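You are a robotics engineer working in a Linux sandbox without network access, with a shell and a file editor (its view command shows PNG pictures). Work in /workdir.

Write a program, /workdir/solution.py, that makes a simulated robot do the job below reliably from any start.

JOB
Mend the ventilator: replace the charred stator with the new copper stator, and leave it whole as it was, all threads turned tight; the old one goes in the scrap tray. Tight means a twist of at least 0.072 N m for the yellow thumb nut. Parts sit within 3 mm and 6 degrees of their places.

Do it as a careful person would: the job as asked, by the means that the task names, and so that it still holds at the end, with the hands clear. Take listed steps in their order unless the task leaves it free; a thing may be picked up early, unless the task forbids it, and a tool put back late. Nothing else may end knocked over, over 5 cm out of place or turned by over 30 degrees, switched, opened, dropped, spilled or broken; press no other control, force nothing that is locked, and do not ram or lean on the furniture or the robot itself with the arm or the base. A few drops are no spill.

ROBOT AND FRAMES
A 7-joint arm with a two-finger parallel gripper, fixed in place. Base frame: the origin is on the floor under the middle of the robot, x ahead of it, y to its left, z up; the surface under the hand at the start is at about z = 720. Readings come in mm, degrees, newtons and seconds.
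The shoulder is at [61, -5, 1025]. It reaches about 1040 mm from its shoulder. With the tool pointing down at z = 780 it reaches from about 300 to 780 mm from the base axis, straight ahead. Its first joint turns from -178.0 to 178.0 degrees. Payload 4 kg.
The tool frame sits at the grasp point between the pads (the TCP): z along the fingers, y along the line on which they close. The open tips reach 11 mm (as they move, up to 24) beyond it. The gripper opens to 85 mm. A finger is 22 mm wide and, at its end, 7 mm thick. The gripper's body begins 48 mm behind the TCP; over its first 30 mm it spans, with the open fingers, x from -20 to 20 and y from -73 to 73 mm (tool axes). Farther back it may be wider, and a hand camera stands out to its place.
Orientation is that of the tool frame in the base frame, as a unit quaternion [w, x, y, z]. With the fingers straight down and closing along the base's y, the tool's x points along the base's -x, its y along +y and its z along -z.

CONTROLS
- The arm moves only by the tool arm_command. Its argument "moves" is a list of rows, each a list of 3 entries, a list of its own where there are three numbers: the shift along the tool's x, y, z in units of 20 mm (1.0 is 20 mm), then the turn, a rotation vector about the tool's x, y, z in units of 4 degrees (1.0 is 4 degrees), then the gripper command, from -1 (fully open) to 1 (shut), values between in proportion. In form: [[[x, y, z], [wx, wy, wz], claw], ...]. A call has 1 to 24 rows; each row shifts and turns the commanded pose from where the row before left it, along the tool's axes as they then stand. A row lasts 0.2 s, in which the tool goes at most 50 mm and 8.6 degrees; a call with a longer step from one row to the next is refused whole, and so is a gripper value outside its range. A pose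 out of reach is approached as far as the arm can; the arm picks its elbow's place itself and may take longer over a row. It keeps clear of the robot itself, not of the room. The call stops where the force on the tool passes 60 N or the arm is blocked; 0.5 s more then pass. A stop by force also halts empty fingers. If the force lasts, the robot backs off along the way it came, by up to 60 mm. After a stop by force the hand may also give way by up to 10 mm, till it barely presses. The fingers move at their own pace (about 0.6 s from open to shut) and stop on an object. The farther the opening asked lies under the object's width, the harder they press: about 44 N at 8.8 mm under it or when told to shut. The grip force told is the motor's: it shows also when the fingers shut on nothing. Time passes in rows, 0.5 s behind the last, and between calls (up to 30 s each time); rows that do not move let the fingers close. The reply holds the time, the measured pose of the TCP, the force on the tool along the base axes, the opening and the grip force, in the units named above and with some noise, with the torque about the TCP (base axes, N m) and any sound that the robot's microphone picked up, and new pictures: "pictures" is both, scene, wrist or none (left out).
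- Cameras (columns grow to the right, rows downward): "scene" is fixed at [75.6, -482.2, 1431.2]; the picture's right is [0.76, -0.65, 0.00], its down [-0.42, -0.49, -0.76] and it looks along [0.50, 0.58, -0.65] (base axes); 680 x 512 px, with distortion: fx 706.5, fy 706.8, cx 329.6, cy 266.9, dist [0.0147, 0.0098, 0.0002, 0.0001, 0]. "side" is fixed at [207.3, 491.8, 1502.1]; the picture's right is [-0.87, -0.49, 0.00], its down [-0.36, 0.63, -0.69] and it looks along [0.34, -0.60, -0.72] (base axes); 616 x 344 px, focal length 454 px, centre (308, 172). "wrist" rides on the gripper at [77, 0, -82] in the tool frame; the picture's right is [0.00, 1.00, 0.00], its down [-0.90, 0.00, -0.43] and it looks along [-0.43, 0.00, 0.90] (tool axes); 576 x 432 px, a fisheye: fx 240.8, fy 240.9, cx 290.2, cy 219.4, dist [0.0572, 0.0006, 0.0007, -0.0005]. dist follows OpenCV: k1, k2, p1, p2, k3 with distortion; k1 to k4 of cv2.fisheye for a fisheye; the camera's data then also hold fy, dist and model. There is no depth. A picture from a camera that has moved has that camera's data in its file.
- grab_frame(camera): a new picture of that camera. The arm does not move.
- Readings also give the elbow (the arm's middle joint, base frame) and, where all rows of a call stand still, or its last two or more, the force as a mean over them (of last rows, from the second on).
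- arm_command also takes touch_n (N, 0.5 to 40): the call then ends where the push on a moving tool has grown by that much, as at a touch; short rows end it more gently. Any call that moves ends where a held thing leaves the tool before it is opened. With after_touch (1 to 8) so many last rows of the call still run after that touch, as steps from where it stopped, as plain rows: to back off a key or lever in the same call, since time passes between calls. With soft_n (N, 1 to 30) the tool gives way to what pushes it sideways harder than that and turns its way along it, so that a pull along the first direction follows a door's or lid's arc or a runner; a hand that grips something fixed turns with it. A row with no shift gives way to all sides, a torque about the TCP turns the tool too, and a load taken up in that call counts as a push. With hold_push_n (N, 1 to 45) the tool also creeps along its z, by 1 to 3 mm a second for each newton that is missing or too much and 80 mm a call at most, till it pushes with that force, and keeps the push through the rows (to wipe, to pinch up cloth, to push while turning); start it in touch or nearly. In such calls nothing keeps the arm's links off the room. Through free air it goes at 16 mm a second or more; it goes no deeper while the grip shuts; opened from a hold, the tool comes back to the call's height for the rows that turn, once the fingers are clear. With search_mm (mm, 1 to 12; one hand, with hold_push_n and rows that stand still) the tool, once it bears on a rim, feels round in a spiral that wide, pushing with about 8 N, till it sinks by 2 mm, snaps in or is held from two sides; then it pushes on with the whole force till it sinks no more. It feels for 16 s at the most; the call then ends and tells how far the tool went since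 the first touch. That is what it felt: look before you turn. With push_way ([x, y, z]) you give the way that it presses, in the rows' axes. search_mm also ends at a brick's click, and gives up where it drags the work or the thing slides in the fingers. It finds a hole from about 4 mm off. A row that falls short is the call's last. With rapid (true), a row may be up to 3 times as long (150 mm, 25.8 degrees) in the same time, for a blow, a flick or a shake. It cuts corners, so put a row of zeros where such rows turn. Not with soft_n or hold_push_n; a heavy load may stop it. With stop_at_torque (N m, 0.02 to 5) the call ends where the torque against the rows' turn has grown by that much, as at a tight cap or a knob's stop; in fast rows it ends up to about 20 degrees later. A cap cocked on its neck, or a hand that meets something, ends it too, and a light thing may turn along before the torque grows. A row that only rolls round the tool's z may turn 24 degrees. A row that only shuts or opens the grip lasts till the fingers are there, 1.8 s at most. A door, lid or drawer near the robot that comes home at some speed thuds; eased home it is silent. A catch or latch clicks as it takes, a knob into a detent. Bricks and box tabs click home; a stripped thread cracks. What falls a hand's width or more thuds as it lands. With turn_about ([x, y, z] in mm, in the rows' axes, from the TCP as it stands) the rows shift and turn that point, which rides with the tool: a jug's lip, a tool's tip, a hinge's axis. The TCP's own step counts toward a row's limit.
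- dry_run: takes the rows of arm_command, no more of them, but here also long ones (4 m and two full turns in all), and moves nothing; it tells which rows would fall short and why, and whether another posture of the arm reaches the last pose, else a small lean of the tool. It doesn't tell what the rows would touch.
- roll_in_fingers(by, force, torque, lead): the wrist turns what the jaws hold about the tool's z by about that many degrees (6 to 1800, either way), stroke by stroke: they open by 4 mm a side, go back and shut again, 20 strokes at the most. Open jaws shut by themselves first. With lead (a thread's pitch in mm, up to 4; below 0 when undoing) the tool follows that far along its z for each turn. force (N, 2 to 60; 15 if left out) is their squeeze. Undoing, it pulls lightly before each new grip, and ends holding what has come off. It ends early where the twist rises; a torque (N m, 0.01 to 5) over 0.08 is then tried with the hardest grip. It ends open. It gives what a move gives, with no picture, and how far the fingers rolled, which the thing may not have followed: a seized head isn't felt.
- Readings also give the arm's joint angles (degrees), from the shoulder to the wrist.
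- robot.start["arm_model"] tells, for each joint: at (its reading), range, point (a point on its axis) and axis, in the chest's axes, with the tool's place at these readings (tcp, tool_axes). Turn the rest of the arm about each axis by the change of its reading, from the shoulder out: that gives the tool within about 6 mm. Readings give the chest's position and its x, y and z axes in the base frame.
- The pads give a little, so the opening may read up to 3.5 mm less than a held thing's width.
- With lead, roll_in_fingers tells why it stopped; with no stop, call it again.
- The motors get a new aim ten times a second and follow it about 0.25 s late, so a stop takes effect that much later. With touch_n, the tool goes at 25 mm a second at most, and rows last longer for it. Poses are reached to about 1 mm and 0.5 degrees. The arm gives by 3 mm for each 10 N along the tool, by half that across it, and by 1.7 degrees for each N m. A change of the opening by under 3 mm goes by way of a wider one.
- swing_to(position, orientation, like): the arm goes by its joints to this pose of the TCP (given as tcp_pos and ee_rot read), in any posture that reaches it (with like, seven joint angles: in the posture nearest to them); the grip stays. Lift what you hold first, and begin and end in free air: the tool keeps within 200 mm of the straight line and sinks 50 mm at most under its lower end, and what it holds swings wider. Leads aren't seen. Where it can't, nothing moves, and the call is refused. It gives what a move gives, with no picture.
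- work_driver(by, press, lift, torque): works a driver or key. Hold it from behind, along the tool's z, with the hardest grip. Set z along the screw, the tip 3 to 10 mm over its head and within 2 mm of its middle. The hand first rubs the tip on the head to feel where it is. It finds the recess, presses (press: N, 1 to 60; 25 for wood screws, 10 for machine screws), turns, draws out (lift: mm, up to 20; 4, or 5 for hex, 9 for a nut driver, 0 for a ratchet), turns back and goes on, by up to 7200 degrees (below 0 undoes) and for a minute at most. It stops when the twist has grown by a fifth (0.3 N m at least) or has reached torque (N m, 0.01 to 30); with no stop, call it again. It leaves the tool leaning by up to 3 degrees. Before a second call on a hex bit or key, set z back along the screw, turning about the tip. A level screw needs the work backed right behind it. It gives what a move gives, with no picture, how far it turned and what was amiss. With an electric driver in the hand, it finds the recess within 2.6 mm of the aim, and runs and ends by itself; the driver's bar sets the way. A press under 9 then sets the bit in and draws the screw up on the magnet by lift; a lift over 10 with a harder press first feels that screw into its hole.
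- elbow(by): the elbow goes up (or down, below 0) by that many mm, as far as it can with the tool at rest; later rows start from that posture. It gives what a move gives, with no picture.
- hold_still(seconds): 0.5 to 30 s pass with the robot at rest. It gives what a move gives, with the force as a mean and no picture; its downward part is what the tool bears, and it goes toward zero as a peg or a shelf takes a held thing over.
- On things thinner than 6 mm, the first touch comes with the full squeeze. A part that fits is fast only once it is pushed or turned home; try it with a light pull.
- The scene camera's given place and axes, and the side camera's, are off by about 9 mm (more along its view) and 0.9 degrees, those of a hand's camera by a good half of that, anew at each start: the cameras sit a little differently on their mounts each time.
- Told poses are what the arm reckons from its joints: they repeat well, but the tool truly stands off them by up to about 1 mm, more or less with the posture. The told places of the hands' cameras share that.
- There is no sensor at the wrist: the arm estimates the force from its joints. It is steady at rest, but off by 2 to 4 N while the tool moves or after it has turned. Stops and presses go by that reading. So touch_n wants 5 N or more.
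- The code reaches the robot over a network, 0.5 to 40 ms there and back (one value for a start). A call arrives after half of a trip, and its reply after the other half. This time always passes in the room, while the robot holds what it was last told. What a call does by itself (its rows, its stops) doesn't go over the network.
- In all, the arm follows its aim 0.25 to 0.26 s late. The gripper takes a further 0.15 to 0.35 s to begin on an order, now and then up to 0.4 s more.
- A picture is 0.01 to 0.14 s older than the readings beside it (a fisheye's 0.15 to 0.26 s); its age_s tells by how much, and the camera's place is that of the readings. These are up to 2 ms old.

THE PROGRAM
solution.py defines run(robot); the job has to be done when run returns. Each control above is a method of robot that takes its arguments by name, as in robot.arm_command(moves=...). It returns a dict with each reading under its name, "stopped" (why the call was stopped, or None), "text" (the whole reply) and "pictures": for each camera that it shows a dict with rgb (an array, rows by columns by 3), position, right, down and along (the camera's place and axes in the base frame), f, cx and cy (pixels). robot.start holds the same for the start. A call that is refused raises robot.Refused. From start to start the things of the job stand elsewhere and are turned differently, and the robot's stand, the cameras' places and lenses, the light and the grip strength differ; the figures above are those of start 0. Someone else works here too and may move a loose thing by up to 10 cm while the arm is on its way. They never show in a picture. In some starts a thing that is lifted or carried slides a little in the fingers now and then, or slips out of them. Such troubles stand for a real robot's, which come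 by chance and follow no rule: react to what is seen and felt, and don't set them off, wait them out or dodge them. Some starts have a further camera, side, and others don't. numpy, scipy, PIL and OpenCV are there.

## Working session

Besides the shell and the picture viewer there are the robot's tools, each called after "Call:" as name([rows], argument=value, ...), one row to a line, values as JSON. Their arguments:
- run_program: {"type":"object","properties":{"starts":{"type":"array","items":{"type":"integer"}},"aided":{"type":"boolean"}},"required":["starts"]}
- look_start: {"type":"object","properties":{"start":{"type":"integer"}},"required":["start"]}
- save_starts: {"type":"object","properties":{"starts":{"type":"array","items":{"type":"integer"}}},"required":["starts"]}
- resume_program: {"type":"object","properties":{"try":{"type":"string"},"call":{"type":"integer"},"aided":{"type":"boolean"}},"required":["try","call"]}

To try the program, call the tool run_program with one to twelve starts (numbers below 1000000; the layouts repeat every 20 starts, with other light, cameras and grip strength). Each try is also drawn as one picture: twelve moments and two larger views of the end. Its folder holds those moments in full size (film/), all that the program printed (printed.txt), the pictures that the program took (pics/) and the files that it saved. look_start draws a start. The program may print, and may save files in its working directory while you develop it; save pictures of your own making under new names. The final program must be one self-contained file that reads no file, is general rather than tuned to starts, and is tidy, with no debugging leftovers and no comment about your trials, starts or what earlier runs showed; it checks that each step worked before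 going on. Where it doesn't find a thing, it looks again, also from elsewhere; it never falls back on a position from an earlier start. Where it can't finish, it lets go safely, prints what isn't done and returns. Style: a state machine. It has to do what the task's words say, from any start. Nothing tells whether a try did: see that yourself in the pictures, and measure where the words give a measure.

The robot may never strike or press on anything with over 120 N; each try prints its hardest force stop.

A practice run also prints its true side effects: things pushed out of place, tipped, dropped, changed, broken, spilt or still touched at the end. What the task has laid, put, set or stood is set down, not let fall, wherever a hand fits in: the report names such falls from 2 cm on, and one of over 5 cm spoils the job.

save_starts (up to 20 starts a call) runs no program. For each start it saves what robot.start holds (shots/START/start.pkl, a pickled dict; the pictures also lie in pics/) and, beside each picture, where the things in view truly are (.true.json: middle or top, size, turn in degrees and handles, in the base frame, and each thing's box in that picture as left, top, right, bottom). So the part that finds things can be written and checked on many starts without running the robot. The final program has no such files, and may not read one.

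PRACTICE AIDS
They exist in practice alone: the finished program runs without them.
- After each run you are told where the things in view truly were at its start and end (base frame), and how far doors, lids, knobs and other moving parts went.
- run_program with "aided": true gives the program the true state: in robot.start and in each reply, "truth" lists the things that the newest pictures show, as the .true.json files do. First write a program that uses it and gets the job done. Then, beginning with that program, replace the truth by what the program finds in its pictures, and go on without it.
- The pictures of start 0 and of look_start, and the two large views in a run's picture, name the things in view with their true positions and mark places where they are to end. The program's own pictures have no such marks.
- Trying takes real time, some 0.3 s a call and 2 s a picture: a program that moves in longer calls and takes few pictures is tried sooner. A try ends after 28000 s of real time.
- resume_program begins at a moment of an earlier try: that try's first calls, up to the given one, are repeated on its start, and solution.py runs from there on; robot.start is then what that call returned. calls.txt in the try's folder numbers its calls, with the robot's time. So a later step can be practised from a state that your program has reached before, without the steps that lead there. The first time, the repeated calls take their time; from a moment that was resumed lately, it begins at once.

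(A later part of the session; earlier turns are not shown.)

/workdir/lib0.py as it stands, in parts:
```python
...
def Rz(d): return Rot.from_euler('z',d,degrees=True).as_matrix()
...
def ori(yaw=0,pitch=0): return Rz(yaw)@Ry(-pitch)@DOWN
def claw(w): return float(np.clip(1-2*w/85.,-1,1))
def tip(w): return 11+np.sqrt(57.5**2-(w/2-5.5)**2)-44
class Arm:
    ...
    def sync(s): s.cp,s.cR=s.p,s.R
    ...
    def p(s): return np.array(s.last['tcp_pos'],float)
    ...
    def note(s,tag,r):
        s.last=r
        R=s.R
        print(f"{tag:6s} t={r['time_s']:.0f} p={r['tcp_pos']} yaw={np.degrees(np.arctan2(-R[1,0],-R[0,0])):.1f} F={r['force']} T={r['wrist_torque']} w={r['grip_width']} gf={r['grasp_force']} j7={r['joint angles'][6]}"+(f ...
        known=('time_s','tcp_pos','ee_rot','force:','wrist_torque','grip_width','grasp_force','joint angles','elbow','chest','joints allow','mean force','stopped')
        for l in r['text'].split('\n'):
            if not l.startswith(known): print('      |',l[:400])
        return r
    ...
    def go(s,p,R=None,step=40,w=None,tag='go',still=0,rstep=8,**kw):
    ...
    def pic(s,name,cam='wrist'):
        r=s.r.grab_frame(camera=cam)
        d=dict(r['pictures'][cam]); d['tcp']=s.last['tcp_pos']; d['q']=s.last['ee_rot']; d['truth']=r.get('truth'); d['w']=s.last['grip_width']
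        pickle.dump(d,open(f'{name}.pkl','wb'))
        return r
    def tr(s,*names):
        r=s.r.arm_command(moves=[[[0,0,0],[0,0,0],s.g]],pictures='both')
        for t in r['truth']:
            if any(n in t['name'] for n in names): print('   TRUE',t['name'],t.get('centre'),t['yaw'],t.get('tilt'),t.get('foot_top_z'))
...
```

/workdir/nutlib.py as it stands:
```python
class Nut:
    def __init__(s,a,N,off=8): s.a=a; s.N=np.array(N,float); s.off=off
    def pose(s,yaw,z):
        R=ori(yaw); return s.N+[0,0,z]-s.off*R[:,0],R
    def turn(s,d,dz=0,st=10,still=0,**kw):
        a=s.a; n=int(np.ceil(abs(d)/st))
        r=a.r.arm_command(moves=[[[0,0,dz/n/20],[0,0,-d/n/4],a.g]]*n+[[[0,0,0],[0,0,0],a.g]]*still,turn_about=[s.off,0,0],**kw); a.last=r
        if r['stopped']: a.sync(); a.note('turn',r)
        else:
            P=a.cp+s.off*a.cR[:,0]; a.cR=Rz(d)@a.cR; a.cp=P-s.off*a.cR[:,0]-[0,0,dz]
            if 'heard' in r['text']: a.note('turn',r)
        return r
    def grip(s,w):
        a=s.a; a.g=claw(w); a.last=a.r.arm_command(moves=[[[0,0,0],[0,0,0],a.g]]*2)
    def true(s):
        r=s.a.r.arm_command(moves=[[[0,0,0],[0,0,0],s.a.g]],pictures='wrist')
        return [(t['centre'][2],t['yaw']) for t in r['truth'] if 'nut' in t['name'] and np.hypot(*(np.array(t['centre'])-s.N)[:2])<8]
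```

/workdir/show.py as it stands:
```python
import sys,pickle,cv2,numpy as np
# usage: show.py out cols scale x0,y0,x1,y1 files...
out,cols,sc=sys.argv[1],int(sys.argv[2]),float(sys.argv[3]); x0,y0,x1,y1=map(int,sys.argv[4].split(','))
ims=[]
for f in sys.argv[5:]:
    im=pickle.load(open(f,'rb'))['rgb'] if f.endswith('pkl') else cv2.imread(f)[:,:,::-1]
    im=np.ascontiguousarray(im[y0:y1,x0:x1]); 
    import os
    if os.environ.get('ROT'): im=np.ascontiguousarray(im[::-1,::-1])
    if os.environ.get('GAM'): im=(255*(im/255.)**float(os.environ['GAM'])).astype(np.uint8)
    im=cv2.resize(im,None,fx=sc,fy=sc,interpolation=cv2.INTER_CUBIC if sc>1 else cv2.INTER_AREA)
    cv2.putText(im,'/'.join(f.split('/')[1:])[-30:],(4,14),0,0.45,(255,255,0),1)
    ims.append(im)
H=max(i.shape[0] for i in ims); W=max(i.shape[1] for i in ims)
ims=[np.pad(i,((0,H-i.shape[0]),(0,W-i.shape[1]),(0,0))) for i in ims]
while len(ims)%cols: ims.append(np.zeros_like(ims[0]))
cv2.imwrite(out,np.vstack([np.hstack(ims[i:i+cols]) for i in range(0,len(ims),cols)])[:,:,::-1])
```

Call:
resume_program(try="010_start0", call=487, aided=true)

```text
start 0: the program ran to its end; ended at 1110 s after 452 calls; force stops 0; side effects: cf nut1 is still touched; picture: runs/011_start0/film.png
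truly, at the start (base frame, mm): copper stator middle [581.0, 241.0, 739.0], turned -89.0 degrees; small rotor middle [500.0, 15.0, 799.0], turned -90.0 degrees; bearing bridge middle [500.0, 15.0, 801.0], turned -90.0 degrees; brown oil collar middle [500.0, 15.0, 818.0], turned -90.0 degrees; blue impeller middle [500.0, 4.0, 835.0], turned -90.0 degrees; yellow thumb nut middle [477.0, 38.0, 799.0], turned -90.0 degrees; white nose cap middle [500.0, 15.0, 857.0], turned -90.0 degrees; charred stator middle [500.0, 15.0, 777.0], turned -90.0 degrees; scrap top [640.0, -215.0, 724.0], turned -90.0 degrees; scrap tray middle [640.0, -215.0, 734.0], turned -90.0 degrees
truly, at the end (base frame, mm): copper stator middle [581.0, 241.0, 739.0], turned -89.0 degrees; small rotor middle [500.0, 15.0, 799.0], turned -90.0 degrees; bearing bridge middle [500.0, 15.0, 801.0], turned -90.0 degrees; brown oil collar middle [381.0, -55.0, 724.0], turned -90.0 degrees; blue impeller middle [380.0, 125.0, 731.0], turned -90.0 degrees; yellow thumb nut middle [523.0, -8.0, 799.0], turned -89.0 degrees; yellow thumb nut middle [477.0, 38.0, 799.0], turned -100.0 degrees; white nose cap middle [380.0, -105.0, 730.0], turned -90.0 degrees; charred stator middle [500.0, 15.0, 777.0], turned -90.0 degrees; scrap top [640.0, -215.0, 724.0], turned -90.0 degrees; rotor rest middle [620.0, 145.0, 731.0], turned -90.0 degrees; scrap tray middle [640.0, -215.0, 734.0], turned -90.0 degrees; ventilator leaflet middle [814.0, 15.0, 853.0], turned -90.0 degrees
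go     t=659 p=[474.5, 45.8, 822.0] yaw=105.2 F=[-2.9, 0.3, 1.3] T=[0.09, -0.35, -0.1] w=22.0 gf=0.1 j7=-69.9
free -0.100+-0.037
gripped -0.074+-0.049 [(799.0, -63.0)]
undo -0.087+-0.031 [(799.0, -48.0)] 13.6
undo -0.023+-0.066 [(799.0, -31.0)] 13.6
undo -0.012+-0.083 [(800.0, -15.0)] 13.6
undo -0.016+-0.030 [(800.0, 0.0)] 13.6
tighten 0.174+-0.029 [(800.0, -4.0)] 13.6
tighten -0.009+-0.066 [(800.0, -6.0)] 13.3
tighten -0.017+-0.083 [(800.0, -10.0)] 13.3
tighten 0.063+-0.074 [(800.0, -14.0)] 13.3
tighten -0.018+-0.098 [(799.0, -19.0)] 13.3
tighten 0.005+-0.094 [(799.0, -24.0)] 13.3
tighten -0.101+-0.055 [(799.0, -29.0)] 12.9
tighten -0.054+-0.016 [(799.0, -33.0)] 12.9
tighten 0.110+-0.026 [(799.0, -38.0)] 12.9
tighten -0.024+-0.023 [(799.0, -44.0)] 12.9
tighten 0.063+-0.010 [(799.0, -48.0)] 12.9
tighten 0.062+-0.107 [(799.0, -53.0)] 12.9
regrip -0.015+-0.031 [(799.0, -53.0)]
tighten -0.069+-0.058 [(799.0, -62.0)] 14.0
tighten -0.061+-0.061 [(799.0, -60.0)] 13.3
tighten 0.033+-0.093 [(799.0, -68.0)] 12.9
tighten -0.018+-0.073 [(799.0, -77.0)] 12.9
tighten 0.052+-0.130 [(799.0, -86.0)] 13.3
tighten 0.054+-0.062 [(799.0, -94.0)] 13.3
regrip -0.094+-0.121 [(799.0, -93.0)]
tighten 0.064+-0.125 [(799.0, -93.0)] 12.9
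tighten 0.133+-0.064 [(799.0, -98.0)] 13.3
tighten 0.061+-0.078 [(799.0, -100.0)] 13.6
tighten -0.102+-0.064 [(799.0, -100.0)] 13.6
tighten 0.120+-0.085 [(799.0, -100.0)] 12.2
tighten -0.075+-0.032 [(799.0, -100.0)] 0.0
```

```bash
cd /workdir
cat > e11.py <<'EOF'
def run(robot):
    a=Arm(robot); C=np.array([500.,15,0]); n=Nut(a,C+[-23,23,0],off=6); H=30
    n.grip(22); a.go(*n.pose(135,822),still=2); print(n.true())
    n.grip(10)
    for z in (824,826,828,830,832,835):
        a.z(z,still=1)
        if a.last['grip_width']<11: break
    n.grip(22); a.z(836)
    n.off=0
    a.go(*n.pose(135+30,832),still=1)
    a.z(820,touch_n=5,step=1); print('tip',a.p[2]-tip(22))
    z=a.p[2]+0.7
    a.z(z+3); a.go(*n.pose(135,z+3)); a.z(z,still=1)
    n.grip(0); n.turn(40); print(n.true(),a.last['grip_width']); n.grip(22); n.turn(-40)
    for tq in (0.08,0.12,0.2):
        r=a.note('roll',robot.roll_in_fingers(by=120,force=15,lead=0.8,torque=tq)); a.sync(); a.g=claw(22)
        print(n.true())
EOF
cat lib0.py nutlib.py e11.py > solution.py
```

```text
(no output)
```

Call:
resume_program(try="010_start0", call=487, aided=true)

```text
start 0: the program ran to its end; ended at 711 s after 27 calls; force stops 0; side effects: none; picture: runs/012_start0/film.png
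truly, at the start (base frame, mm): copper stator middle [581.0, 241.0, 739.0], turned -89.0 degrees; small rotor middle [500.0, 15.0, 799.0], turned -90.0 degrees; bearing bridge middle [500.0, 15.0, 801.0], turned -90.0 degrees; brown oil collar middle [500.0, 15.0, 818.0], turned -90.0 degrees; blue impeller middle [500.0, 4.0, 835.0], turned -90.0 degrees; yellow thumb nut middle [477.0, 38.0, 799.0], turned -90.0 degrees; white nose cap middle [500.0, 15.0, 857.0], turned -90.0 degrees; charred stator middle [500.0, 15.0, 777.0], turned -90.0 degrees; scrap top [640.0, -215.0, 724.0], turned -90.0 degrees; scrap tray middle [640.0, -215.0, 734.0], turned -90.0 degrees
truly, at the end (base frame, mm): copper stator middle [581.0, 241.0, 739.0], turned -89.0 degrees; small rotor middle [500.0, 15.0, 799.0], turned -90.0 degrees; bearing bridge middle [500.0, 15.0, 801.0], turned -90.0 degrees; brown oil collar middle [381.0, -55.0, 724.0], turned -90.0 degrees; blue impeller middle [380.0, 125.0, 731.0], turned -90.0 degrees; yellow thumb nut middle [523.0, -8.0, 799.0], turned -90.0 degrees; yellow thumb nut middle [477.0, 38.0, 799.0], turned -70.0 degrees; white nose cap middle [380.0, -105.0, 730.0], turned -90.0 degrees; charred stator middle [500.0, 15.0, 777.0], turned -90.0 degrees; scrap top [640.0, -215.0, 724.0], turned -90.0 degrees; rotor rest middle [620.0, 145.0, 731.0], turned -90.0 degrees; scrap tray middle [640.0, -215.0, 734.0], turned -90.0 degrees; ventilator leaflet middle [814.0, 15.0, 853.0], turned -90.0 degrees
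go     t=659 p=[473.1, 42.3, 821.8] yaw=135.0 F=[-0.1, -0.7, -0.2] T=[0.23, -0.05, -0.05] w=22.0 gf=0.0 j7=-45.0
[(799.0, -64.0)]
go     t=662 p=[472.7, 41.8, 822.0] yaw=135.1 F=[0.6, -0.4, -5.2] T=[0.1, 0.03, -0.07] w=13.3 gf=11.8 j7=-45.0
go     t=663 p=[472.9, 42.2, 822.7] yaw=135.1 F=[0.8, -0.2, -9.9] T=[0.17, -0.07, 0.06] w=13.3 gf=11.9 j7=-44.9
go     t=664 p=[472.8, 42.1, 824.5] yaw=135.1 F=[0.5, 0.3, -11.3] T=[0.05, 0.15, -0.03] w=13.3 gf=11.6 j7=-45.0
go     t=664 p=[472.5, 41.9, 825.9] yaw=135.1 F=[0.5, -0.1, -12.0] T=[0.14, 0.15, -0.23] w=13.3 gf=10.7 j7=-45.0
go     t=666 p=[475.9, 42.2, 834.9] yaw=135.0 F=[0.2, -0.3, 0.3] T=[0.16, 0.18, -0.07] w=10.1 gf=0.1 j7=-45.3 STOP=stopped in row 2: the held thing left the tool; the commanded pose is now the measured one
go     t=668 p=[474.6, 42.2, 835.1] yaw=135.0 F=[-0.4, -0.8, 0.1] T=[0.23, 0.26, -0.22] w=22.0 gf=0.0 j7=-45.4
go     t=669 p=[475.6, 37.6, 831.0] yaw=165.1 F=[0.6, 0.2, 0.5] T=[0.25, 0.35, -0.07] w=22.0 gf=0.0 j7=-21.0
go     t=672 p=[475.2, 37.9, 826.5] yaw=165.1 F=[-0.3, -0.5, 0.3] T=[0.14, -0.32, 0.15] w=22.0 gf=0.0 j7=-21.1 STOP=stopped in row 9: the force on the tool changed by as much as was asked; the commanded pose now lies on the row's line, as far along as the tool got
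tip 802.2636479149833
go     t=672 p=[475.2, 38.0, 830.1] yaw=165.1 F=[-0.5, -1.0, -0.9] T=[0.04, -0.39, 0.04] w=22.0 gf=0.1 j7=-21.0
go     t=674 p=[477.2, 37.9, 830.5] yaw=135.1 F=[-2.0, -1.6, -0.3] T=[0.22, -0.48, 0.17] w=22.0 gf=0.1 j7=-44.4
go     t=674 p=[477.1, 37.7, 827.1] yaw=135.3 F=[-2.8, -1.9, 0.2] T=[-0.04, -0.64, 0.15] w=22.0 gf=0.0 j7=-44.3
[(799.0, -25.0)] 12.9
roll   t=693 p=[477.0, 37.6, 827.3] yaw=109.1 F=[-1.2, 0.1, -0.1] T=[-0.3, -0.45, 0.2] w=18.9 gf=0.1 j7=-64.1 STOP=the twist at the wrist rose to the torque asked for
      | fingers rolled: 12.0
      | strokes: 2
[(799.0, -52.0)]
roll   t=706 p=[477.1, 37.5, 827.5] yaw=88.9 F=[-3.1, -0.7, 0.3] T=[0.08, -0.79, 0.04] w=17.8 gf=0.1 j7=-79.6 STOP=the twist at the wrist rose to the torque asked for
      | fingers rolled: 8.0
      | strokes: 2
[(799.0, -70.0)]
roll   t=710 p=[476.1, 37.3, 830.8] yaw=88.9 F=[-2.6, 0.0, 1.0] T=[0.07, -0.67, 0.12] w=0.0 gf=32.9 j7=-79.7 STOP=the grip shut on nothing
      | fingers rolled: 0.0
      | strokes: 0
[(799.0, -70.0)]
```

```bash
cd /workdir
cat > e12.py <<'EOF'
def strokes(a,off,d,k,wg,wo,hold_last=False):
    n=int(np.ceil(abs(d)/23.9)); Z=[0,0,0]
    rows=[]
    for i in range(k):
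        rows+=[[Z,Z,claw(wg)]]+[[Z,[0,0,-d/n/4],claw(wg)]]*n
        if not(hold_last and i==k-1): rows+=[[Z,Z,claw(wo)]]+[[Z,[0,0,d/n/4],claw(wo)]]*n
    r=a.r.arm_command(moves=rows,turn_about=[off,0,0]); a.g=rows[-1][2]
    a.note('strk',r)
    if r['stopped']: a.sync()
    elif hold_last:
        P=a.cp+off*a.cR[:,0]; a.cR=Rz(d)@a.cR; a.cp=P-off*a.cR[:,0]
def run(robot):
    a=Arm(robot); C=np.array([500.,15,0])
    for i,(N,y0,park) in enumerate([(C+[-23,23,0],135,C+[-150,-30,0]),(C+[23,-23,0],-45,C+[-150,10,0])]):
        n=Nut(a,N,off=6)
        a.z(880); a.go(*n.pose(y0-15,880),w=21); a.go(*n.pose(y0-15,822),step=15,still=1)
        strokes(a,6,30,2,8,20); print(n.true())
        n.off=7.5; a.go(*n.pose(y0-27,822))
        for k in range(6):
            strokes(a,7.5,54,3,10,20)
            if k in(0,5): print(n.true())
        n.off=4; a.z(828); a.go(*n.pose(y0-47,828))
        for k in range(5):
            strokes(a,4,94,2,10,20)
            if k in(0,4): print(n.true())
        for k in range(8):
            strokes(a,4,94,1,9,20,True); z0=a.p[2]
            a.z(830.5,tag='pull')
            if a.p[2]-z0>1.5: break
            a.z(828); n.grip(20); n.turn(-94,st=23.9)
        print(n.true())
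        a.z(880,still=2); a.pic(f'nut{i}_held')
        a.go(park+[0,0,880],ori(y0)); a.z(765); a.z(740,touch_n=5,step=3); a.grip(24); a.z(800,still=2); a.pic(f'nut{i}_parked'); a.z(880)
    a.go(C+[0,0,880],ori(-45),w=36,still=2); a.pic('br0'); a.z(828,still=2,step=15); a.grip(0); a.pic('br1')
    for z in (831,836,850,870,900): a.z(z,step=10)
    a.z(905,still=2);a.tr('bridge','rotor'); a.pic('br2')
    a.go(C+[-100,-190,905],ori(0)); a.z(775); a.z(750,touch_n=5,step=3); a.grip(40); a.z(820,still=2); a.tr('bridge'); a.pic('br3'); a.z(900)
    a.go(C+[0,0,900],ori(0),w=20,still=2); a.pic('ro0'); a.z(850,still=2,step=15); a.grip(0); a.pic('ro1')
    for z in (853,860,880,910): a.z(z,step=10)
    a.z(915,still=2); a.tr('rotor'); a.pic('ro2')
    a.go(C+[120,130,915]); a.z(855,still=2); a.pic('ro3'); a.z(815,touch_n=5,step=3); a.tr('rotor'); a.grip(24); a.z(880,still=2); a.tr('rotor'); a.pic('ro4')
    a.go(C+[0,0,880],ori(0),w=76,still=2); a.pic('st0'); a.z(792,still=2,step=20); a.grip(0); a.pic('st1')
    for z in (795,805,820,840): a.z(z,step=10)
    a.z(850,still=2); a.pic('st2'); a.tr('stator')
    a.go(C+[140,-230,850],still=2); a.pic('st3'); a.z(770); a.z(745,touch_n=6,step=3); a.grip(72); a.z(850,still=2); a.tr('stator'); a.pic('st4')
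    a.go(C+[0,0,850],w=85,still=2); a.pic('base0')
    a.go(C+[-40,0,810],ori(0,25),w=85,still=2); a.pic('base1')
    a.go(C+[0,0,900],ori(0),w=85,still=2)
EOF
cat lib0.py nutlib.py e12.py > solution.py
```

```text
(no output)
```

Call:
resume_program(try="005_start0", call=90, aided=true)

```text
start 0: the program crashed; ended at 111 s after 7 calls; force stops 0; side effects: none; picture: runs/013_start0/film.png
truly, at the start (base frame, mm): copper stator middle [581.0, 241.0, 739.0], turned -89.0 degrees; small rotor middle [500.0, 15.0, 799.0], turned -90.0 degrees; bearing bridge middle [500.0, 15.0, 801.0], turned -90.0 degrees; brown oil collar middle [500.0, 15.0, 818.0], turned -90.0 degrees; blue impeller middle [500.0, 4.0, 835.0], turned -90.0 degrees; yellow thumb nut middle [477.0, 38.0, 799.0], turned -90.0 degrees; white nose cap middle [500.0, 15.0, 857.0], turned -90.0 degrees; charred stator middle [500.0, 15.0, 777.0], turned -90.0 degrees; scrap top [640.0, -215.0, 724.0], turned -90.0 degrees; scrap tray middle [640.0, -215.0, 734.0], turned -90.0 degrees
truly, at the end (base frame, mm): copper stator middle [581.0, 241.0, 739.0], turned -89.0 degrees; small rotor middle [500.0, 15.0, 799.0], turned -90.0 degrees; bearing bridge middle [500.0, 15.0, 801.0], turned -90.0 degrees; brown oil collar middle [381.0, -55.0, 724.0], turned -90.0 degrees; blue impeller middle [380.0, 125.0, 731.0], turned -90.0 degrees; yellow thumb nut middle [523.0, -8.0, 799.0], turned -90.0 degrees; yellow thumb nut middle [477.0, 38.0, 800.0], turned -29.0 degrees; white nose cap middle [380.0, -105.0, 730.0], turned -90.0 degrees; charred stator middle [500.0, 15.0, 777.0], turned -90.0 degrees; scrap top [640.0, -215.0, 724.0], turned -90.0 degrees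; rotor rest middle [620.0, 145.0, 731.0], turned -90.0 degrees; scrap tray middle [640.0, -215.0, 734.0], turned -90.0 degrees; ventilator leaflet middle [814.0, 15.0, 853.0], turned -90.0 degrees
go     t=101 p=[476.1, 38.7, 880.1] yaw=135.4 F=[1.2, 1.4, -1.9] T=[-0.2, 0.22, -0.16] w=29.7 gf=0.0 j7=-47.2
go     t=102 p=[474.0, 42.4, 880.2] yaw=119.8 F=[-1.6, 0.1, 0.7] T=[-0.16, -0.2, -0.11] w=20.6 gf=0.0 j7=-60.5
go     t=104 p=[473.7, 42.6, 821.7] yaw=119.8 F=[0.0, -0.3, 0.0] T=[-0.05, 0.16, -0.16] w=20.6 gf=0.1 j7=-59.1
strk   t=109 p=[474.1, 42.8, 822.1] yaw=119.7 F=[-1.2, 0.5, -0.2] T=[-0.19, -0.14, -0.15] w=19.9 gf=0.0 j7=-60.7
[(800.0, -29.0)]
go     t=111 p=[474.8, 44.6, 822.5] yaw=107.8 F=[-1.9, 1.2, -1.1] T=[-0.11, -0.21, -0.1] w=19.9 gf=0.0 j7=-70.4
Traceback (most recent call last):
  File "solution.py", line 104, in run
    strokes(a,7.5,54,3,10,20)
    ~~~~~~~^^^^^^^^^^^^^^^^^^
  File "solution.py", line 91, in strokes
    r=a.r.arm_command(moves=rows,turn_about=[off,0,0]); a.g=rows[-1][2]
Refused: row 2 steps farther than a row can; nothing moved
```

```bash
cd /workdir; sed -E 's/ T=\[[^]]*\]//; s/STOP=stopped in row ([0-9]+): the force on the tool changed.*/TOUCH \1/' runs/013_start0/printed.txt | grep -v "rotor rest" | awk '!/^strk/ || NR%3==0' | cut -c1-120
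```

```text
go     t=101 p=[476.1, 38.7, 880.1] yaw=135.4 F=[1.2, 1.4, -1.9] w=29.7 gf=0.0 j7=-47.2
go     t=102 p=[474.0, 42.4, 880.2] yaw=119.8 F=[-1.6, 0.1, 0.7] w=20.6 gf=0.0 j7=-60.5
go     t=104 p=[473.7, 42.6, 821.7] yaw=119.8 F=[0.0, -0.3, 0.0] w=20.6 gf=0.1 j7=-59.1
[(800.0, -29.0)]
go     t=111 p=[474.8, 44.6, 822.5] yaw=107.8 F=[-1.9, 1.2, -1.1] w=19.9 gf=0.0 j7=-70.4
Traceback (most recent call last):
  File "solution.py", line 104, in run
    strokes(a,7.5,54,3,10,20)
    ~~~~~~~^^^^^^^^^^^^^^^^^^
  File "solution.py", line 91, in strokes
    r=a.r.arm_command(moves=rows,turn_about=[off,0,0]); a.g=rows[-1][2]
Refused: row 2 steps farther than a row can; nothing moved
```

```bash
cd /workdir; sed -i 's/r=a.r.arm_command(moves=rows,turn_about=\[off,0,0\])/r=a.r.arm_command(moves=rows,turn_about=[off,0,0],rapid=True)/; s/n.turn(-94,st=23.9)/n.turn(-94,st=23.9,rapid=True)/' e12.py; cat lib0.py nutlib.py e12.py > solution.py
```

```text
(no output)
```

Call:
resume_program(try="005_start0", call=90, aided=true)

```text
start 0: the program ran to its end; ended at 436 s after 167 calls; force stops 0; side effects: none; picture: runs/014_start0/film.png
truly, at the start (base frame, mm): copper stator middle [581.0, 241.0, 739.0], turned -89.0 degrees; small rotor middle [500.0, 15.0, 799.0], turned -90.0 degrees; bearing bridge middle [500.0, 15.0, 801.0], turned -90.0 degrees; brown oil collar middle [500.0, 15.0, 818.0], turned -90.0 degrees; blue impeller middle [500.0, 4.0, 835.0], turned -90.0 degrees; yellow thumb nut middle [477.0, 38.0, 799.0], turned -90.0 degrees; white nose cap middle [500.0, 15.0, 857.0], turned -90.0 degrees; charred stator middle [500.0, 15.0, 777.0], turned -90.0 degrees; scrap top [640.0, -215.0, 724.0], turned -90.0 degrees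; scrap tray middle [640.0, -215.0, 734.0], turned -90.0 degrees
truly, at the end (base frame, mm): copper stator middle [581.0, 241.0, 739.0], turned -89.0 degrees; small rotor middle [620.0, 145.0, 785.0], turned -86.0 degrees; bearing bridge middle [399.0, -176.0, 733.0], turned -45.0 degrees; brown oil collar middle [381.0, -55.0, 724.0], turned -90.0 degrees; blue impeller middle [380.0, 125.0, 731.0], turned -90.0 degrees; yellow thumb nut middle [347.0, 29.0, 727.0], turned -23.0 degrees; yellow thumb nut middle [353.0, -18.0, 727.0], turned -112.0 degrees; white nose cap middle [380.0, -105.0, 730.0], turned -90.0 degrees; charred stator middle [640.0, -215.0, 743.0], turned -90.0 degrees; scrap top [640.0, -215.0, 724.0], turned -90.0 degrees; rotor rest middle [620.0, 145.0, 731.0], turned -90.0 degrees; ventilator leaflet middle [814.0, 15.0, 853.0], turned -90.0 degrees; scrap tray middle [640.0, -215.0, 734.0], turned -90.0 degrees
] yaw=0.1 F=[-0.1, 0.4, 0.1] T=[-0.15, -0.21, -0.07] w=24.1 gf=0.0 j7=127.7
go     t=409 p=[619.1, 145.4, 879.9] yaw=0.1 F=[0.3, -0.5, -0.2] T=[0.1, -0.12, -0.32] w=24.1 gf=0.1 j7=129.7
   TRUE small rotor [620.0, 145.0, 785.0] -86.0 0 [733.0, 838.0]
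   TRUE rotor rest [620.0, 145.0, 731.0] -90.0 0 [720.0, 742.0]
go     t=412 p=[499.6, 15.4, 880.3] yaw=0.1 F=[0.7, -0.4, -0.3] T=[0.15, 0.13, -0.18] w=76.3 gf=0.0 j7=127.3
go     t=414 p=[499.7, 15.7, 792.0] yaw=0.1 F=[-0.2, 0.7, 0.2] T=[0.06, -0.29, -0.1] w=76.3 gf=0.1 j7=121.7
grip   t=416 p=[499.7, 15.3, 792.1] yaw=0.1 F=[-0.1, 0.3, 0.1] T=[0.0, -0.16, -0.05] w=58.1 gf=43.7 j7=121.7
go     t=416 p=[499.6, 15.2, 793.6] yaw=0.1 F=[-0.6, 0.1, -3.4] T=[0.01, -0.32, -0.12] w=58.1 gf=44.0 j7=121.8
go     t=417 p=[499.6, 15.2, 805.4] yaw=0.1 F=[-0.1, 0.1, -3.8] T=[-0.01, -0.16, -0.24] w=58.1 gf=43.4 j7=122.6
go     t=419 p=[499.8, 15.1, 820.1] yaw=0.1 F=[0.4, -0.2, -4.3] T=[0.24, 0.17, -0.17] w=48.6 gf=41.6 j7=123.0
go     t=420 p=[500.0, 15.3, 840.5] yaw=0.1 F=[0.4, 0.1, -5.2] T=[0.11, -0.26, -0.31] w=48.6 gf=42.2 j7=124.4
go     t=421 p=[499.7, 15.5, 850.1] yaw=0.1 F=[0.6, 0.7, -5.7] T=[0.02, 0.09, -0.17] w=48.6 gf=42.4 j7=125.1
   TRUE copper stator [581.0, 241.0, 739.0] -89.0 0 [720.0, 758.0]
   TRUE charred stator [500.0, 15.0, 818.0] -90.0 0 [799.0, 837.0]
go     t=424 p=[640.1, -215.4, 848.4] yaw=0.1 F=[0.5, 0.2, -4.7] T=[0.02, 0.09, -0.11] w=48.6 gf=42.3 j7=168.2
go     t=425 p=[641.3, -215.5, 775.1] yaw=0.1 F=[-0.3, -0.2, 5.1] T=[0.2, 0.08, -0.07] w=48.6 gf=42.0 j7=166.0
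go     t=426 p=[640.8, -215.3, 775.0] yaw=0.1 F=[0.2, 0.0, -2.6] T=[0.08, 0.09, 0.07] w=48.6 gf=42.0 j7=165.9 STOP=stopped in row 3: the force on the tool changed by as much as was asked; the commanded pose now lies on the row's line, as far along as the tool got
grip   t=428 p=[639.9, -214.7, 775.1] yaw=0.1 F=[0.4, -0.9, -0.5] T=[0.04, -0.02, -0.03] w=72.4 gf=0.0 j7=165.8
go     t=429 p=[640.7, -214.7, 850.0] yaw=0.1 F=[0.4, -0.6, -1.4] T=[-0.06, -0.08, -0.19] w=72.4 gf=0.0 j7=168.1
   TRUE copper stator [581.0, 241.0, 739.0] -89.0 0 [720.0, 758.0]
   TRUE charred stator [640.0, -215.0, 743.0] -90.0 0 [724.0, 762.0]
go     t=432 p=[499.9, 15.4, 850.2] yaw=0.1 F=[0.6, -0.7, -1.6] T=[0.06, 0.01, -0.06] w=85.0 gf=0.0 j7=125.4
go     t=434 p=[460.2, 15.7, 810.2] yaw=0.2 F=[1.0, -1.2, -0.9] T=[0.01, 0.0, -0.02] w=85.0 gf=0.0 j7=78.1
go     t=436 p=[500.3, 15.5, 899.7] yaw=0.1 F=[0.9, -0.4, -0.7] T=[-0.14, -0.02, 0.01] w=85.0 gf=0.0 j7=128.5
```

```bash
cd /workdir; sed -E 's/ T=\[[^]]*\]//; s/STOP=stopped in row ([0-9]+): the force on the tool changed.*/TOUCH \1/' runs/014_start0/printed.txt | grep -v "rotor rest" | awk '!/^strk/ || NR%3==0' | cut -c1-120 | head -130
```

```text
go     t=101 p=[476.1, 38.7, 880.1] yaw=135.4 F=[1.0, 1.4, -1.9] w=29.7 gf=0.0 j7=-47.2
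go     t=102 p=[474.2, 42.5, 880.1] yaw=119.6 F=[-1.4, 0.0, 1.0] w=20.6 gf=0.0 j7=-61.0
go     t=104 p=[474.0, 43.0, 822.0] yaw=119.6 F=[0.0, -0.5, -0.1] w=20.6 gf=0.1 j7=-59.6
[(800.0, -29.0)]
go     t=110 p=[474.6, 44.9, 822.5] yaw=107.7 F=[-2.0, 0.7, 0.0] w=19.9 gf=0.0 j7=-69.5
[(800.0, 134.0)]
strk   t=127 p=[475.4, 44.3, 821.8] yaw=107.5 F=[-1.5, 1.0, 0.2] w=19.9 gf=0.1 j7=-69.5
strk   t=151 p=[475.1, 44.5, 822.4] yaw=107.6 F=[-1.4, 1.2, -0.8] w=19.6 gf=0.2 j7=-68.7
[(802.0, -152.0)]
go     t=160 p=[474.7, 44.5, 828.2] yaw=107.6 F=[-0.5, 0.3, -0.9] w=20.3 gf=0.1 j7=-69.5
go     t=161 p=[477.4, 42.0, 828.1] yaw=87.6 F=[-2.2, 0.1, -0.4] w=20.3 gf=0.1 j7=-84.6
[(802.0, 27.0)]
strk   t=189 p=[477.4, 41.5, 828.0] yaw=87.6 F=[-2.8, 0.3, -0.5] w=20.3 gf=0.0 j7=-84.2
[(804.0, 25.0)]
strk   t=199 p=[473.5, 37.6, 828.5] yaw=-177.8 F=[1.6, 2.6, 0.2] w=12.9 gf=14.7 j7=-42.3
pull   t=200 p=[473.7, 37.7, 828.6] yaw=-178.1 F=[3.0, 3.1, -4.2] w=12.9 gf=14.7 j7=-42.1
go     t=200 p=[473.7, 37.7, 828.6] yaw=-178.1 F=[1.7, 2.8, 0.4] w=12.9 gf=14.4 j7=-42.1
strk   t=206 p=[473.2, 37.8, 828.7] yaw=-178.2 F=[2.4, 2.6, -1.1] w=12.9 gf=14.6 j7=-42.4
pull   t=206 p=[473.2, 37.7, 828.8] yaw=-178.2 F=[3.6, 3.1, -5.7] w=12.9 gf=14.8 j7=-42.4
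go     t=207 p=[473.1, 37.7, 828.8] yaw=-178.2 F=[2.6, 3.3, -1.2] w=12.9 gf=14.4 j7=-42.4
strk   t=212 p=[473.4, 37.1, 828.6] yaw=-177.8 F=[-0.5, 2.3, 2.6] w=12.9 gf=15.2 j7=-42.3
pull   t=213 p=[473.8, 37.2, 830.8] yaw=-178.1 F=[1.5, 0.2, -0.4] w=12.9 gf=14.6 j7=-42.0
[(806.0, -65.0)]
go     t=215 p=[472.4, 37.6, 880.2] yaw=-178.1 F=[0.8, -0.1, -1.4] w=12.9 gf=14.4 j7=-37.2
go     t=217 p=[349.3, -15.4, 880.1] yaw=134.6 F=[0.3, -0.5, 0.3] w=12.9 gf=14.2 j7=-65.6
go     t=218 p=[349.5, -15.1, 765.1] yaw=134.8 F=[0.7, -0.2, -0.6] w=12.9 gf=14.6 j7=-88.1
go     t=220 p=[349.5, -14.9, 751.9] yaw=134.8 F=[-0.7, 0.2, 1.4] w=12.9 gf=14.6 j7=-90.6 TOUCH 7
grip   t=221 p=[349.5, -14.9, 751.9] yaw=134.8 F=[-0.7, 0.2, 1.1] w=23.4 gf=0.0 j7=-90.6
go     t=223 p=[350.3, -14.9, 800.4] yaw=134.8 F=[-1.3, 0.7, 0.2] w=23.4 gf=0.1 j7=-80.8
go     t=224 p=[349.6, -14.3, 880.4] yaw=134.8 F=[-1.3, -0.6, 0.3] w=23.4 gf=0.0 j7=-66.2
go     t=224 p=[349.9, -14.3, 880.2] yaw=134.8 F=[-1.4, -0.3, 0.7] w=23.4 gf=0.1 j7=-66.1
go     t=229 p=[526.6, -13.3, 879.6] yaw=-59.9 F=[-5.4, 1.1, 1.5] w=20.3 gf=0.1 j7=73.6
go     t=231 p=[527.0, -13.2, 821.6] yaw=-60.1 F=[-4.6, 1.2, 1.6] w=20.3 gf=0.1 j7=70.0
[(800.0, -31.0)]
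go     t=237 p=[526.4, -14.5, 821.9] yaw=-72.2 F=[-3.6, 2.2, 0.2] w=19.9 gf=0.1 j7=73.3
[(800.0, 138.0)]
strk   t=255 p=[526.0, -14.6, 822.0] yaw=-72.2 F=[-3.0, 1.3, 0.4] w=19.6 gf=0.0 j7=74.3
strk   t=278 p=[525.9, -15.6, 821.5] yaw=-72.3 F=[-3.1, 1.6, 1.3] w=19.6 gf=0.2 j7=75.2
[(801.0, 95.0)]
go     t=288 p=[525.7, -14.9, 827.7] yaw=-72.0 F=[-4.1, 0.9, -0.6] w=19.6 gf=0.0 j7=76.1
go     t=289 p=[523.7, -12.3, 827.6] yaw=-92.1 F=[-1.6, 0.0, 0.2] w=19.6 gf=0.0 j7=59.5
[(802.0, -76.0)]
strk   t=319 p=[523.9, -12.3, 827.8] yaw=-92.3 F=[-2.1, 1.4, 0.3] w=19.6 gf=0.0 j7=76.3
[(804.0, -66.0)]
strk   t=329 p=[527.8, -7.5, 828.2] yaw=2.1 F=[-11.7, 2.5, 3.2] w=12.9 gf=14.6 j7=129.6
pull   t=330 p=[527.8, -7.5, 828.2] yaw=2.2 F=[-9.7, 2.5, -3.6] w=12.9 gf=14.9 j7=129.7
go     t=330 p=[527.7, -7.5, 828.2] yaw=2.1 F=[-10.4, 1.8, 1.4] w=12.9 gf=14.8 j7=129.7
strk   t=336 p=[527.8, -7.4, 827.6] yaw=2.2 F=[-11.5, 4.3, 1.4] w=12.9 gf=14.9 j7=130.0
pull   t=336 p=[527.8, -7.4, 827.6] yaw=1.9 F=[-9.3, 3.6, -2.4] w=12.9 gf=14.4 j7=129.8
go     t=337 p=[527.8, -7.4, 827.6] yaw=1.8 F=[-10.0, 2.9, 1.6] w=12.9 gf=14.6 j7=129.7
strk   t=342 p=[527.0, -7.5, 827.5] yaw=2.4 F=[-11.4, 4.8, 1.6] w=12.9 gf=15.1 j7=129.8
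pull   t=343 p=[527.0, -7.5, 827.5] yaw=2.4 F=[-10.7, 4.9, -1.8] w=12.9 gf=14.3 j7=129.9
go     t=344 p=[527.0, -7.5, 827.5] yaw=2.4 F=[-12.0, 4.7, 1.9] w=12.9 gf=14.4 j7=130.0
strk   t=350 p=[527.2, -7.7, 828.7] yaw=2.2 F=[-14.0, 3.9, 2.5] w=12.9 gf=14.5 j7=130.1
pull   t=351 p=[527.7, -8.3, 830.1] yaw=2.2 F=[-13.2, 4.0, 0.1] w=12.9 gf=14.6 j7=130.3
go     t=351 p=[527.8, -8.3, 830.0] yaw=2.2 F=[-13.7, 3.9, 3.2] w=12.9 gf=14.9 j7=130.2
strk   t=357 p=[528.5, -7.9, 828.0] yaw=2.1 F=[-9.0, 3.5, 1.5] w=12.9 gf=14.3 j7=130.1
pull   t=358 p=[528.6, -8.1, 830.2] yaw=1.8 F=[-8.4, 3.2, 1.1] w=12.9 gf=14.1 j7=130.1
[(807.0, 24.0)]
go     t=360 p=[527.7, -7.7, 879.5] yaw=1.8 F=[-7.7, 2.7, 1.8] w=12.9 gf=14.5 j7=132.6
go     t=362 p=[350.1, 24.9, 879.7] yaw=-45.0 F=[-4.6, 1.1, 1.7] w=12.9 gf=15.1 j7=72.8
go     t=363 p=[349.7, 24.7, 765.0] yaw=-44.8 F=[-5.5, 0.6, 2.1] w=12.9 gf=14.3 j7=54.5
go     t=365 p=[350.4, 24.9, 750.5] yaw=-44.8 F=[1.4, -0.4, 0.0] w=12.9 gf=14.6 j7=51.3 TOUCH 7
grip   t=366 p=[350.4, 24.9, 750.5] yaw=-44.8 F=[1.6, -0.4, -0.3] w=23.4 gf=0.0 j7=51.3
go     t=367 p=[350.5, 25.0, 800.2] yaw=-44.8 F=[0.5, 0.4, -1.1] w=23.4 gf=0.1 j7=61.8
go     t=368 p=[350.5, 24.5, 880.3] yaw=-44.8 F=[-0.2, 0.1, -0.7] w=23.4 gf=0.0 j7=74.5
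go     t=370 p=[500.5, 14.3, 880.0] yaw=-45.3 F=[-0.5, 0.9, -1.8] w=36.4 gf=0.1 j7=86.0
go     t=372 p=[500.0, 14.4, 828.0] yaw=-45.3 F=[0.4, 0.9, -0.1] w=36.4 gf=0.1 j7=82.6
grip   t=373 p=[500.0, 14.5, 828.2] yaw=-45.3 F=[0.7, 0.9, 0.2] w=22.0 gf=43.9 j7=82.6
go     t=374 p=[499.8, 14.4, 831.3] yaw=-45.3 F=[0.5, 0.9, -1.5] w=22.0 gf=43.4 j7=82.8
go     t=375 p=[499.7, 14.3, 835.9] yaw=-45.3 F=[0.4, 0.8, -2.2] w=22.0 gf=44.0 j7=83.2
go     t=376 p=[499.7, 14.4, 850.5] yaw=-45.3 F=[0.4, 2.0, -1.3] w=22.0 gf=43.7 j7=83.7
go     t=377 p=[500.0, 13.9, 870.1] yaw=-45.3 F=[-1.1, 0.9, -1.5] w=22.0 gf=44.2 j7=85.3
go     t=378 p=[500.1, 14.3, 900.3] yaw=-45.3 F=[0.1, 0.6, -1.6] w=22.0 gf=43.0 j7=87.5
go     t=379 p=[499.9, 14.4, 905.3] yaw=-45.3 F=[0.1, 1.1, -1.6] w=22.0 gf=43.4 j7=87.9
   TRUE small rotor [500.0, 15.0, 799.0] -89.0 0 [747.0, 852.0]
   TRUE bearing bridge [500.0, 14.0, 878.0] -90.0 0 [865.0, 892.0]
go     t=382 p=[398.4, -175.4, 904.8] yaw=-0.3 F=[-3.3, 2.4, -0.6] w=22.0 gf=43.6 j7=147.5
go     t=383 p=[399.6, -175.7, 774.9] yaw=-0.3 F=[-2.5, 1.2, -1.0] w=22.0 gf=44.1 j7=138.6
go     t=385 p=[399.8, -175.4, 760.4] yaw=-0.3 F=[0.0, -0.6, 1.6] w=22.0 gf=43.8 j7=137.7 TOUCH 7
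grip   t=386 p=[399.8, -175.4, 760.4] yaw=-0.3 F=[-0.1, -0.8, 1.3] w=39.5 gf=0.1 j7=137.7
go     t=388 p=[399.3, -175.5, 819.7] yaw=-0.3 F=[-1.5, 0.6, 0.6] w=39.5 gf=0.0 j7=141.8
   TRUE bearing bridge [399.0, -176.0, 733.0] -45.0 0 [720.0, 746.0]
go     t=389 p=[399.8, -175.3, 900.1] yaw=-0.3 F=[-0.6, 1.0, -0.3] w=39.5 gf=0.1 j7=147.3
go     t=392 p=[499.3, 15.8, 900.2] yaw=0.1 F=[-0.3, 0.3, -0.2] w=19.6 gf=0.1 j7=127.5
go     t=393 p=[499.4, 15.2, 849.7] yaw=0.1 F=[-0.5, 1.0, 1.3] w=19.6 gf=0.0 j7=124.1
grip   t=395 p=[499.4, 15.2, 849.8] yaw=0.1 F=[-0.4, 1.0, 1.9] w=5.6 gf=42.2 j7=124.1
go     t=396 p=[499.3, 15.2, 852.4] yaw=0.1 F=[-0.4, 0.2, -1.1] w=5.6 gf=42.1 j7=124.3
go     t=396 p=[499.2, 15.0, 858.8] yaw=0.1 F=[-0.7, 0.4, -2.1] w=5.6 gf=42.6 j7=124.8
go     t=397 p=[499.3, 15.1, 880.3] yaw=0.1 F=[-0.3, 0.9, -1.7] w=5.6 gf=42.5 j7=126.2
go     t=398 p=[499.4, 15.3, 909.9] yaw=0.1 F=[-0.5, 1.2, -1.9] w=5.6 gf=42.3 j7=128.2
go     t=399 p=[499.5, 15.2, 914.9] yaw=0.1 F=[-0.7, 0.8, -2.4] w=5.6 gf=42.0 j7=128.5
   TRUE small rotor [500.0, 15.0, 864.0] -89.0 0 [812.0, 917.0]
go     t=402 p=[619.2, 145.3, 914.3] yaw=0.1 F=[-1.5, 0.4, -0.9] w=5.6 gf=42.3 j7=130.7
go     t=403 p=[619.0, 145.9, 855.0] yaw=0.1 F=[-0.7, 0.5, -0.8] w=5.6 gf=42.7 j7=128.3
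go     t=406 p=[619.0, 145.4, 835.9] yaw=0.1 F=[-0.1, 0.3, 0.1] w=5.6 gf=41.8 j7=127.7 TOUCH 9
   TRUE small rotor [620.0, 145.0, 785.0] -86.0 0 [733.0, 838.0]
grip   t=408 p=[619.1, 145.4, 835.9] yaw=0.1 F=[-0.1, 0.4, 0.1] w=24.1 gf=0.0 j7=127.7
go     t=409 p=[619.1, 145.4, 879.9] yaw=0.1 F=[0.3, -0.5, -0.2] w=24.1 gf=0.1 j7=129.7
   TRUE small rotor [620.0, 145.0, 785.0] -86.0 0 [733.0, 838.0]
go     t=412 p=[499.6, 15.4, 880.3] yaw=0.1 F=[0.7, -0.4, -0.3] w=76.3 gf=0.0 j7=127.3
go     t=414 p=[499.7, 15.7, 792.0] yaw=0.1 F=[-0.2, 0.7, 0.2] w=76.3 gf=0.1 j7=121.7
grip   t=416 p=[499.7, 15.3, 792.1] yaw=0.1 F=[-0.1, 0.3, 0.1] w=58.1 gf=43.7 j7=121.7
go     t=416 p=[499.6, 15.2, 793.6] yaw=0.1 F=[-0.6, 0.1, -3.4] w=58.1 gf=44.0 j7=121.8
go     t=417 p=[499.6, 15.2, 805.4] yaw=0.1 F=[-0.1, 0.1, -3.8] w=58.1 gf=43.4 j7=122.6
go     t=419 p=[499.8, 15.1, 820.1] yaw=0.1 F=[0.4, -0.2, -4.3] w=48.6 gf=41.6 j7=123.0
go     t=420 p=[500.0, 15.3, 840.5] yaw=0.1 F=[0.4, 0.1, -5.2] w=48.6 gf=42.2 j7=124.4
go     t=421 p=[499.7, 15.5, 850.1] yaw=0.1 F=[0.6, 0.7, -5.7] w=48.6 gf=42.4 j7=125.1
   TRUE copper stator [581.0, 241.0, 739.0] -89.0 0 [720.0, 758.0]
   TRUE charred stator [500.0, 15.0, 818.0] -90.0 0 [799.0, 837.0]
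go     t=424 p=[640.1, -215.4, 848.4] yaw=0.1 F=[0.5, 0.2, -4.7] w=48.6 gf=42.3 j7=168.2
go     t=425 p=[641.3, -215.5, 775.1] yaw=0.1 F=[-0.3, -0.2, 5.1] w=48.6 gf=42.0 j7=166.0
go     t=426 p=[640.8, -215.3, 775.0] yaw=0.1 F=[0.2, 0.0, -2.6] w=48.6 gf=42.0 j7=165.9 TOUCH 3
grip   t=428 p=[639.9, -214.7, 775.1] yaw=0.1 F=[0.4, -0.9, -0.5] w=72.4 gf=0.0 j7=165.8
go     t=429 p=[640.7, -214.7, 850.0] yaw=0.1 F=[0.4, -0.6, -1.4] w=72.4 gf=0.0 j7=168.1
   TRUE copper stator [581.0, 241.0, 739.0] -89.0 0 [720.0, 758.0]
   TRUE charred stator [640.0, -215.0, 743.0] -90.0 0 [724.0, 762.0]
go     t=432 p=[499.9, 15.4, 850.2] yaw=0.1 F=[0.6, -0.7, -1.6] w=85.0 gf=0.0 j7=125.4
go     t=434 p=[460.2, 15.7, 810.2] yaw=0.2 F=[1.0, -1.2, -0.9] w=85.0 gf=0.0 j7=78.1
go     t=436 p=[500.3, 15.5, 899.7] yaw=0.1 F=[0.9, -0.4, -0.7] w=85.0 gf=0.0 j7=128.5
```

```bash
cd /workdir
R=runs/014_start0; tail -1 $R/calls.txt; GAM=0.8 python3 show.py v/a.png 4 1.75 175,110,405,340 $R/nut0_held.pkl $R/nut0_parked.pkl $R/br0.pkl $R/br2.pkl $R/br3.pkl $R/ro0.pkl $R/ro2.pkl $R/ro3.pkl $R/st0.pkl $R/st1.pkl $R/base0.pkl $R/base1.pkl
```

```text
257 436.3 s arm_command
```

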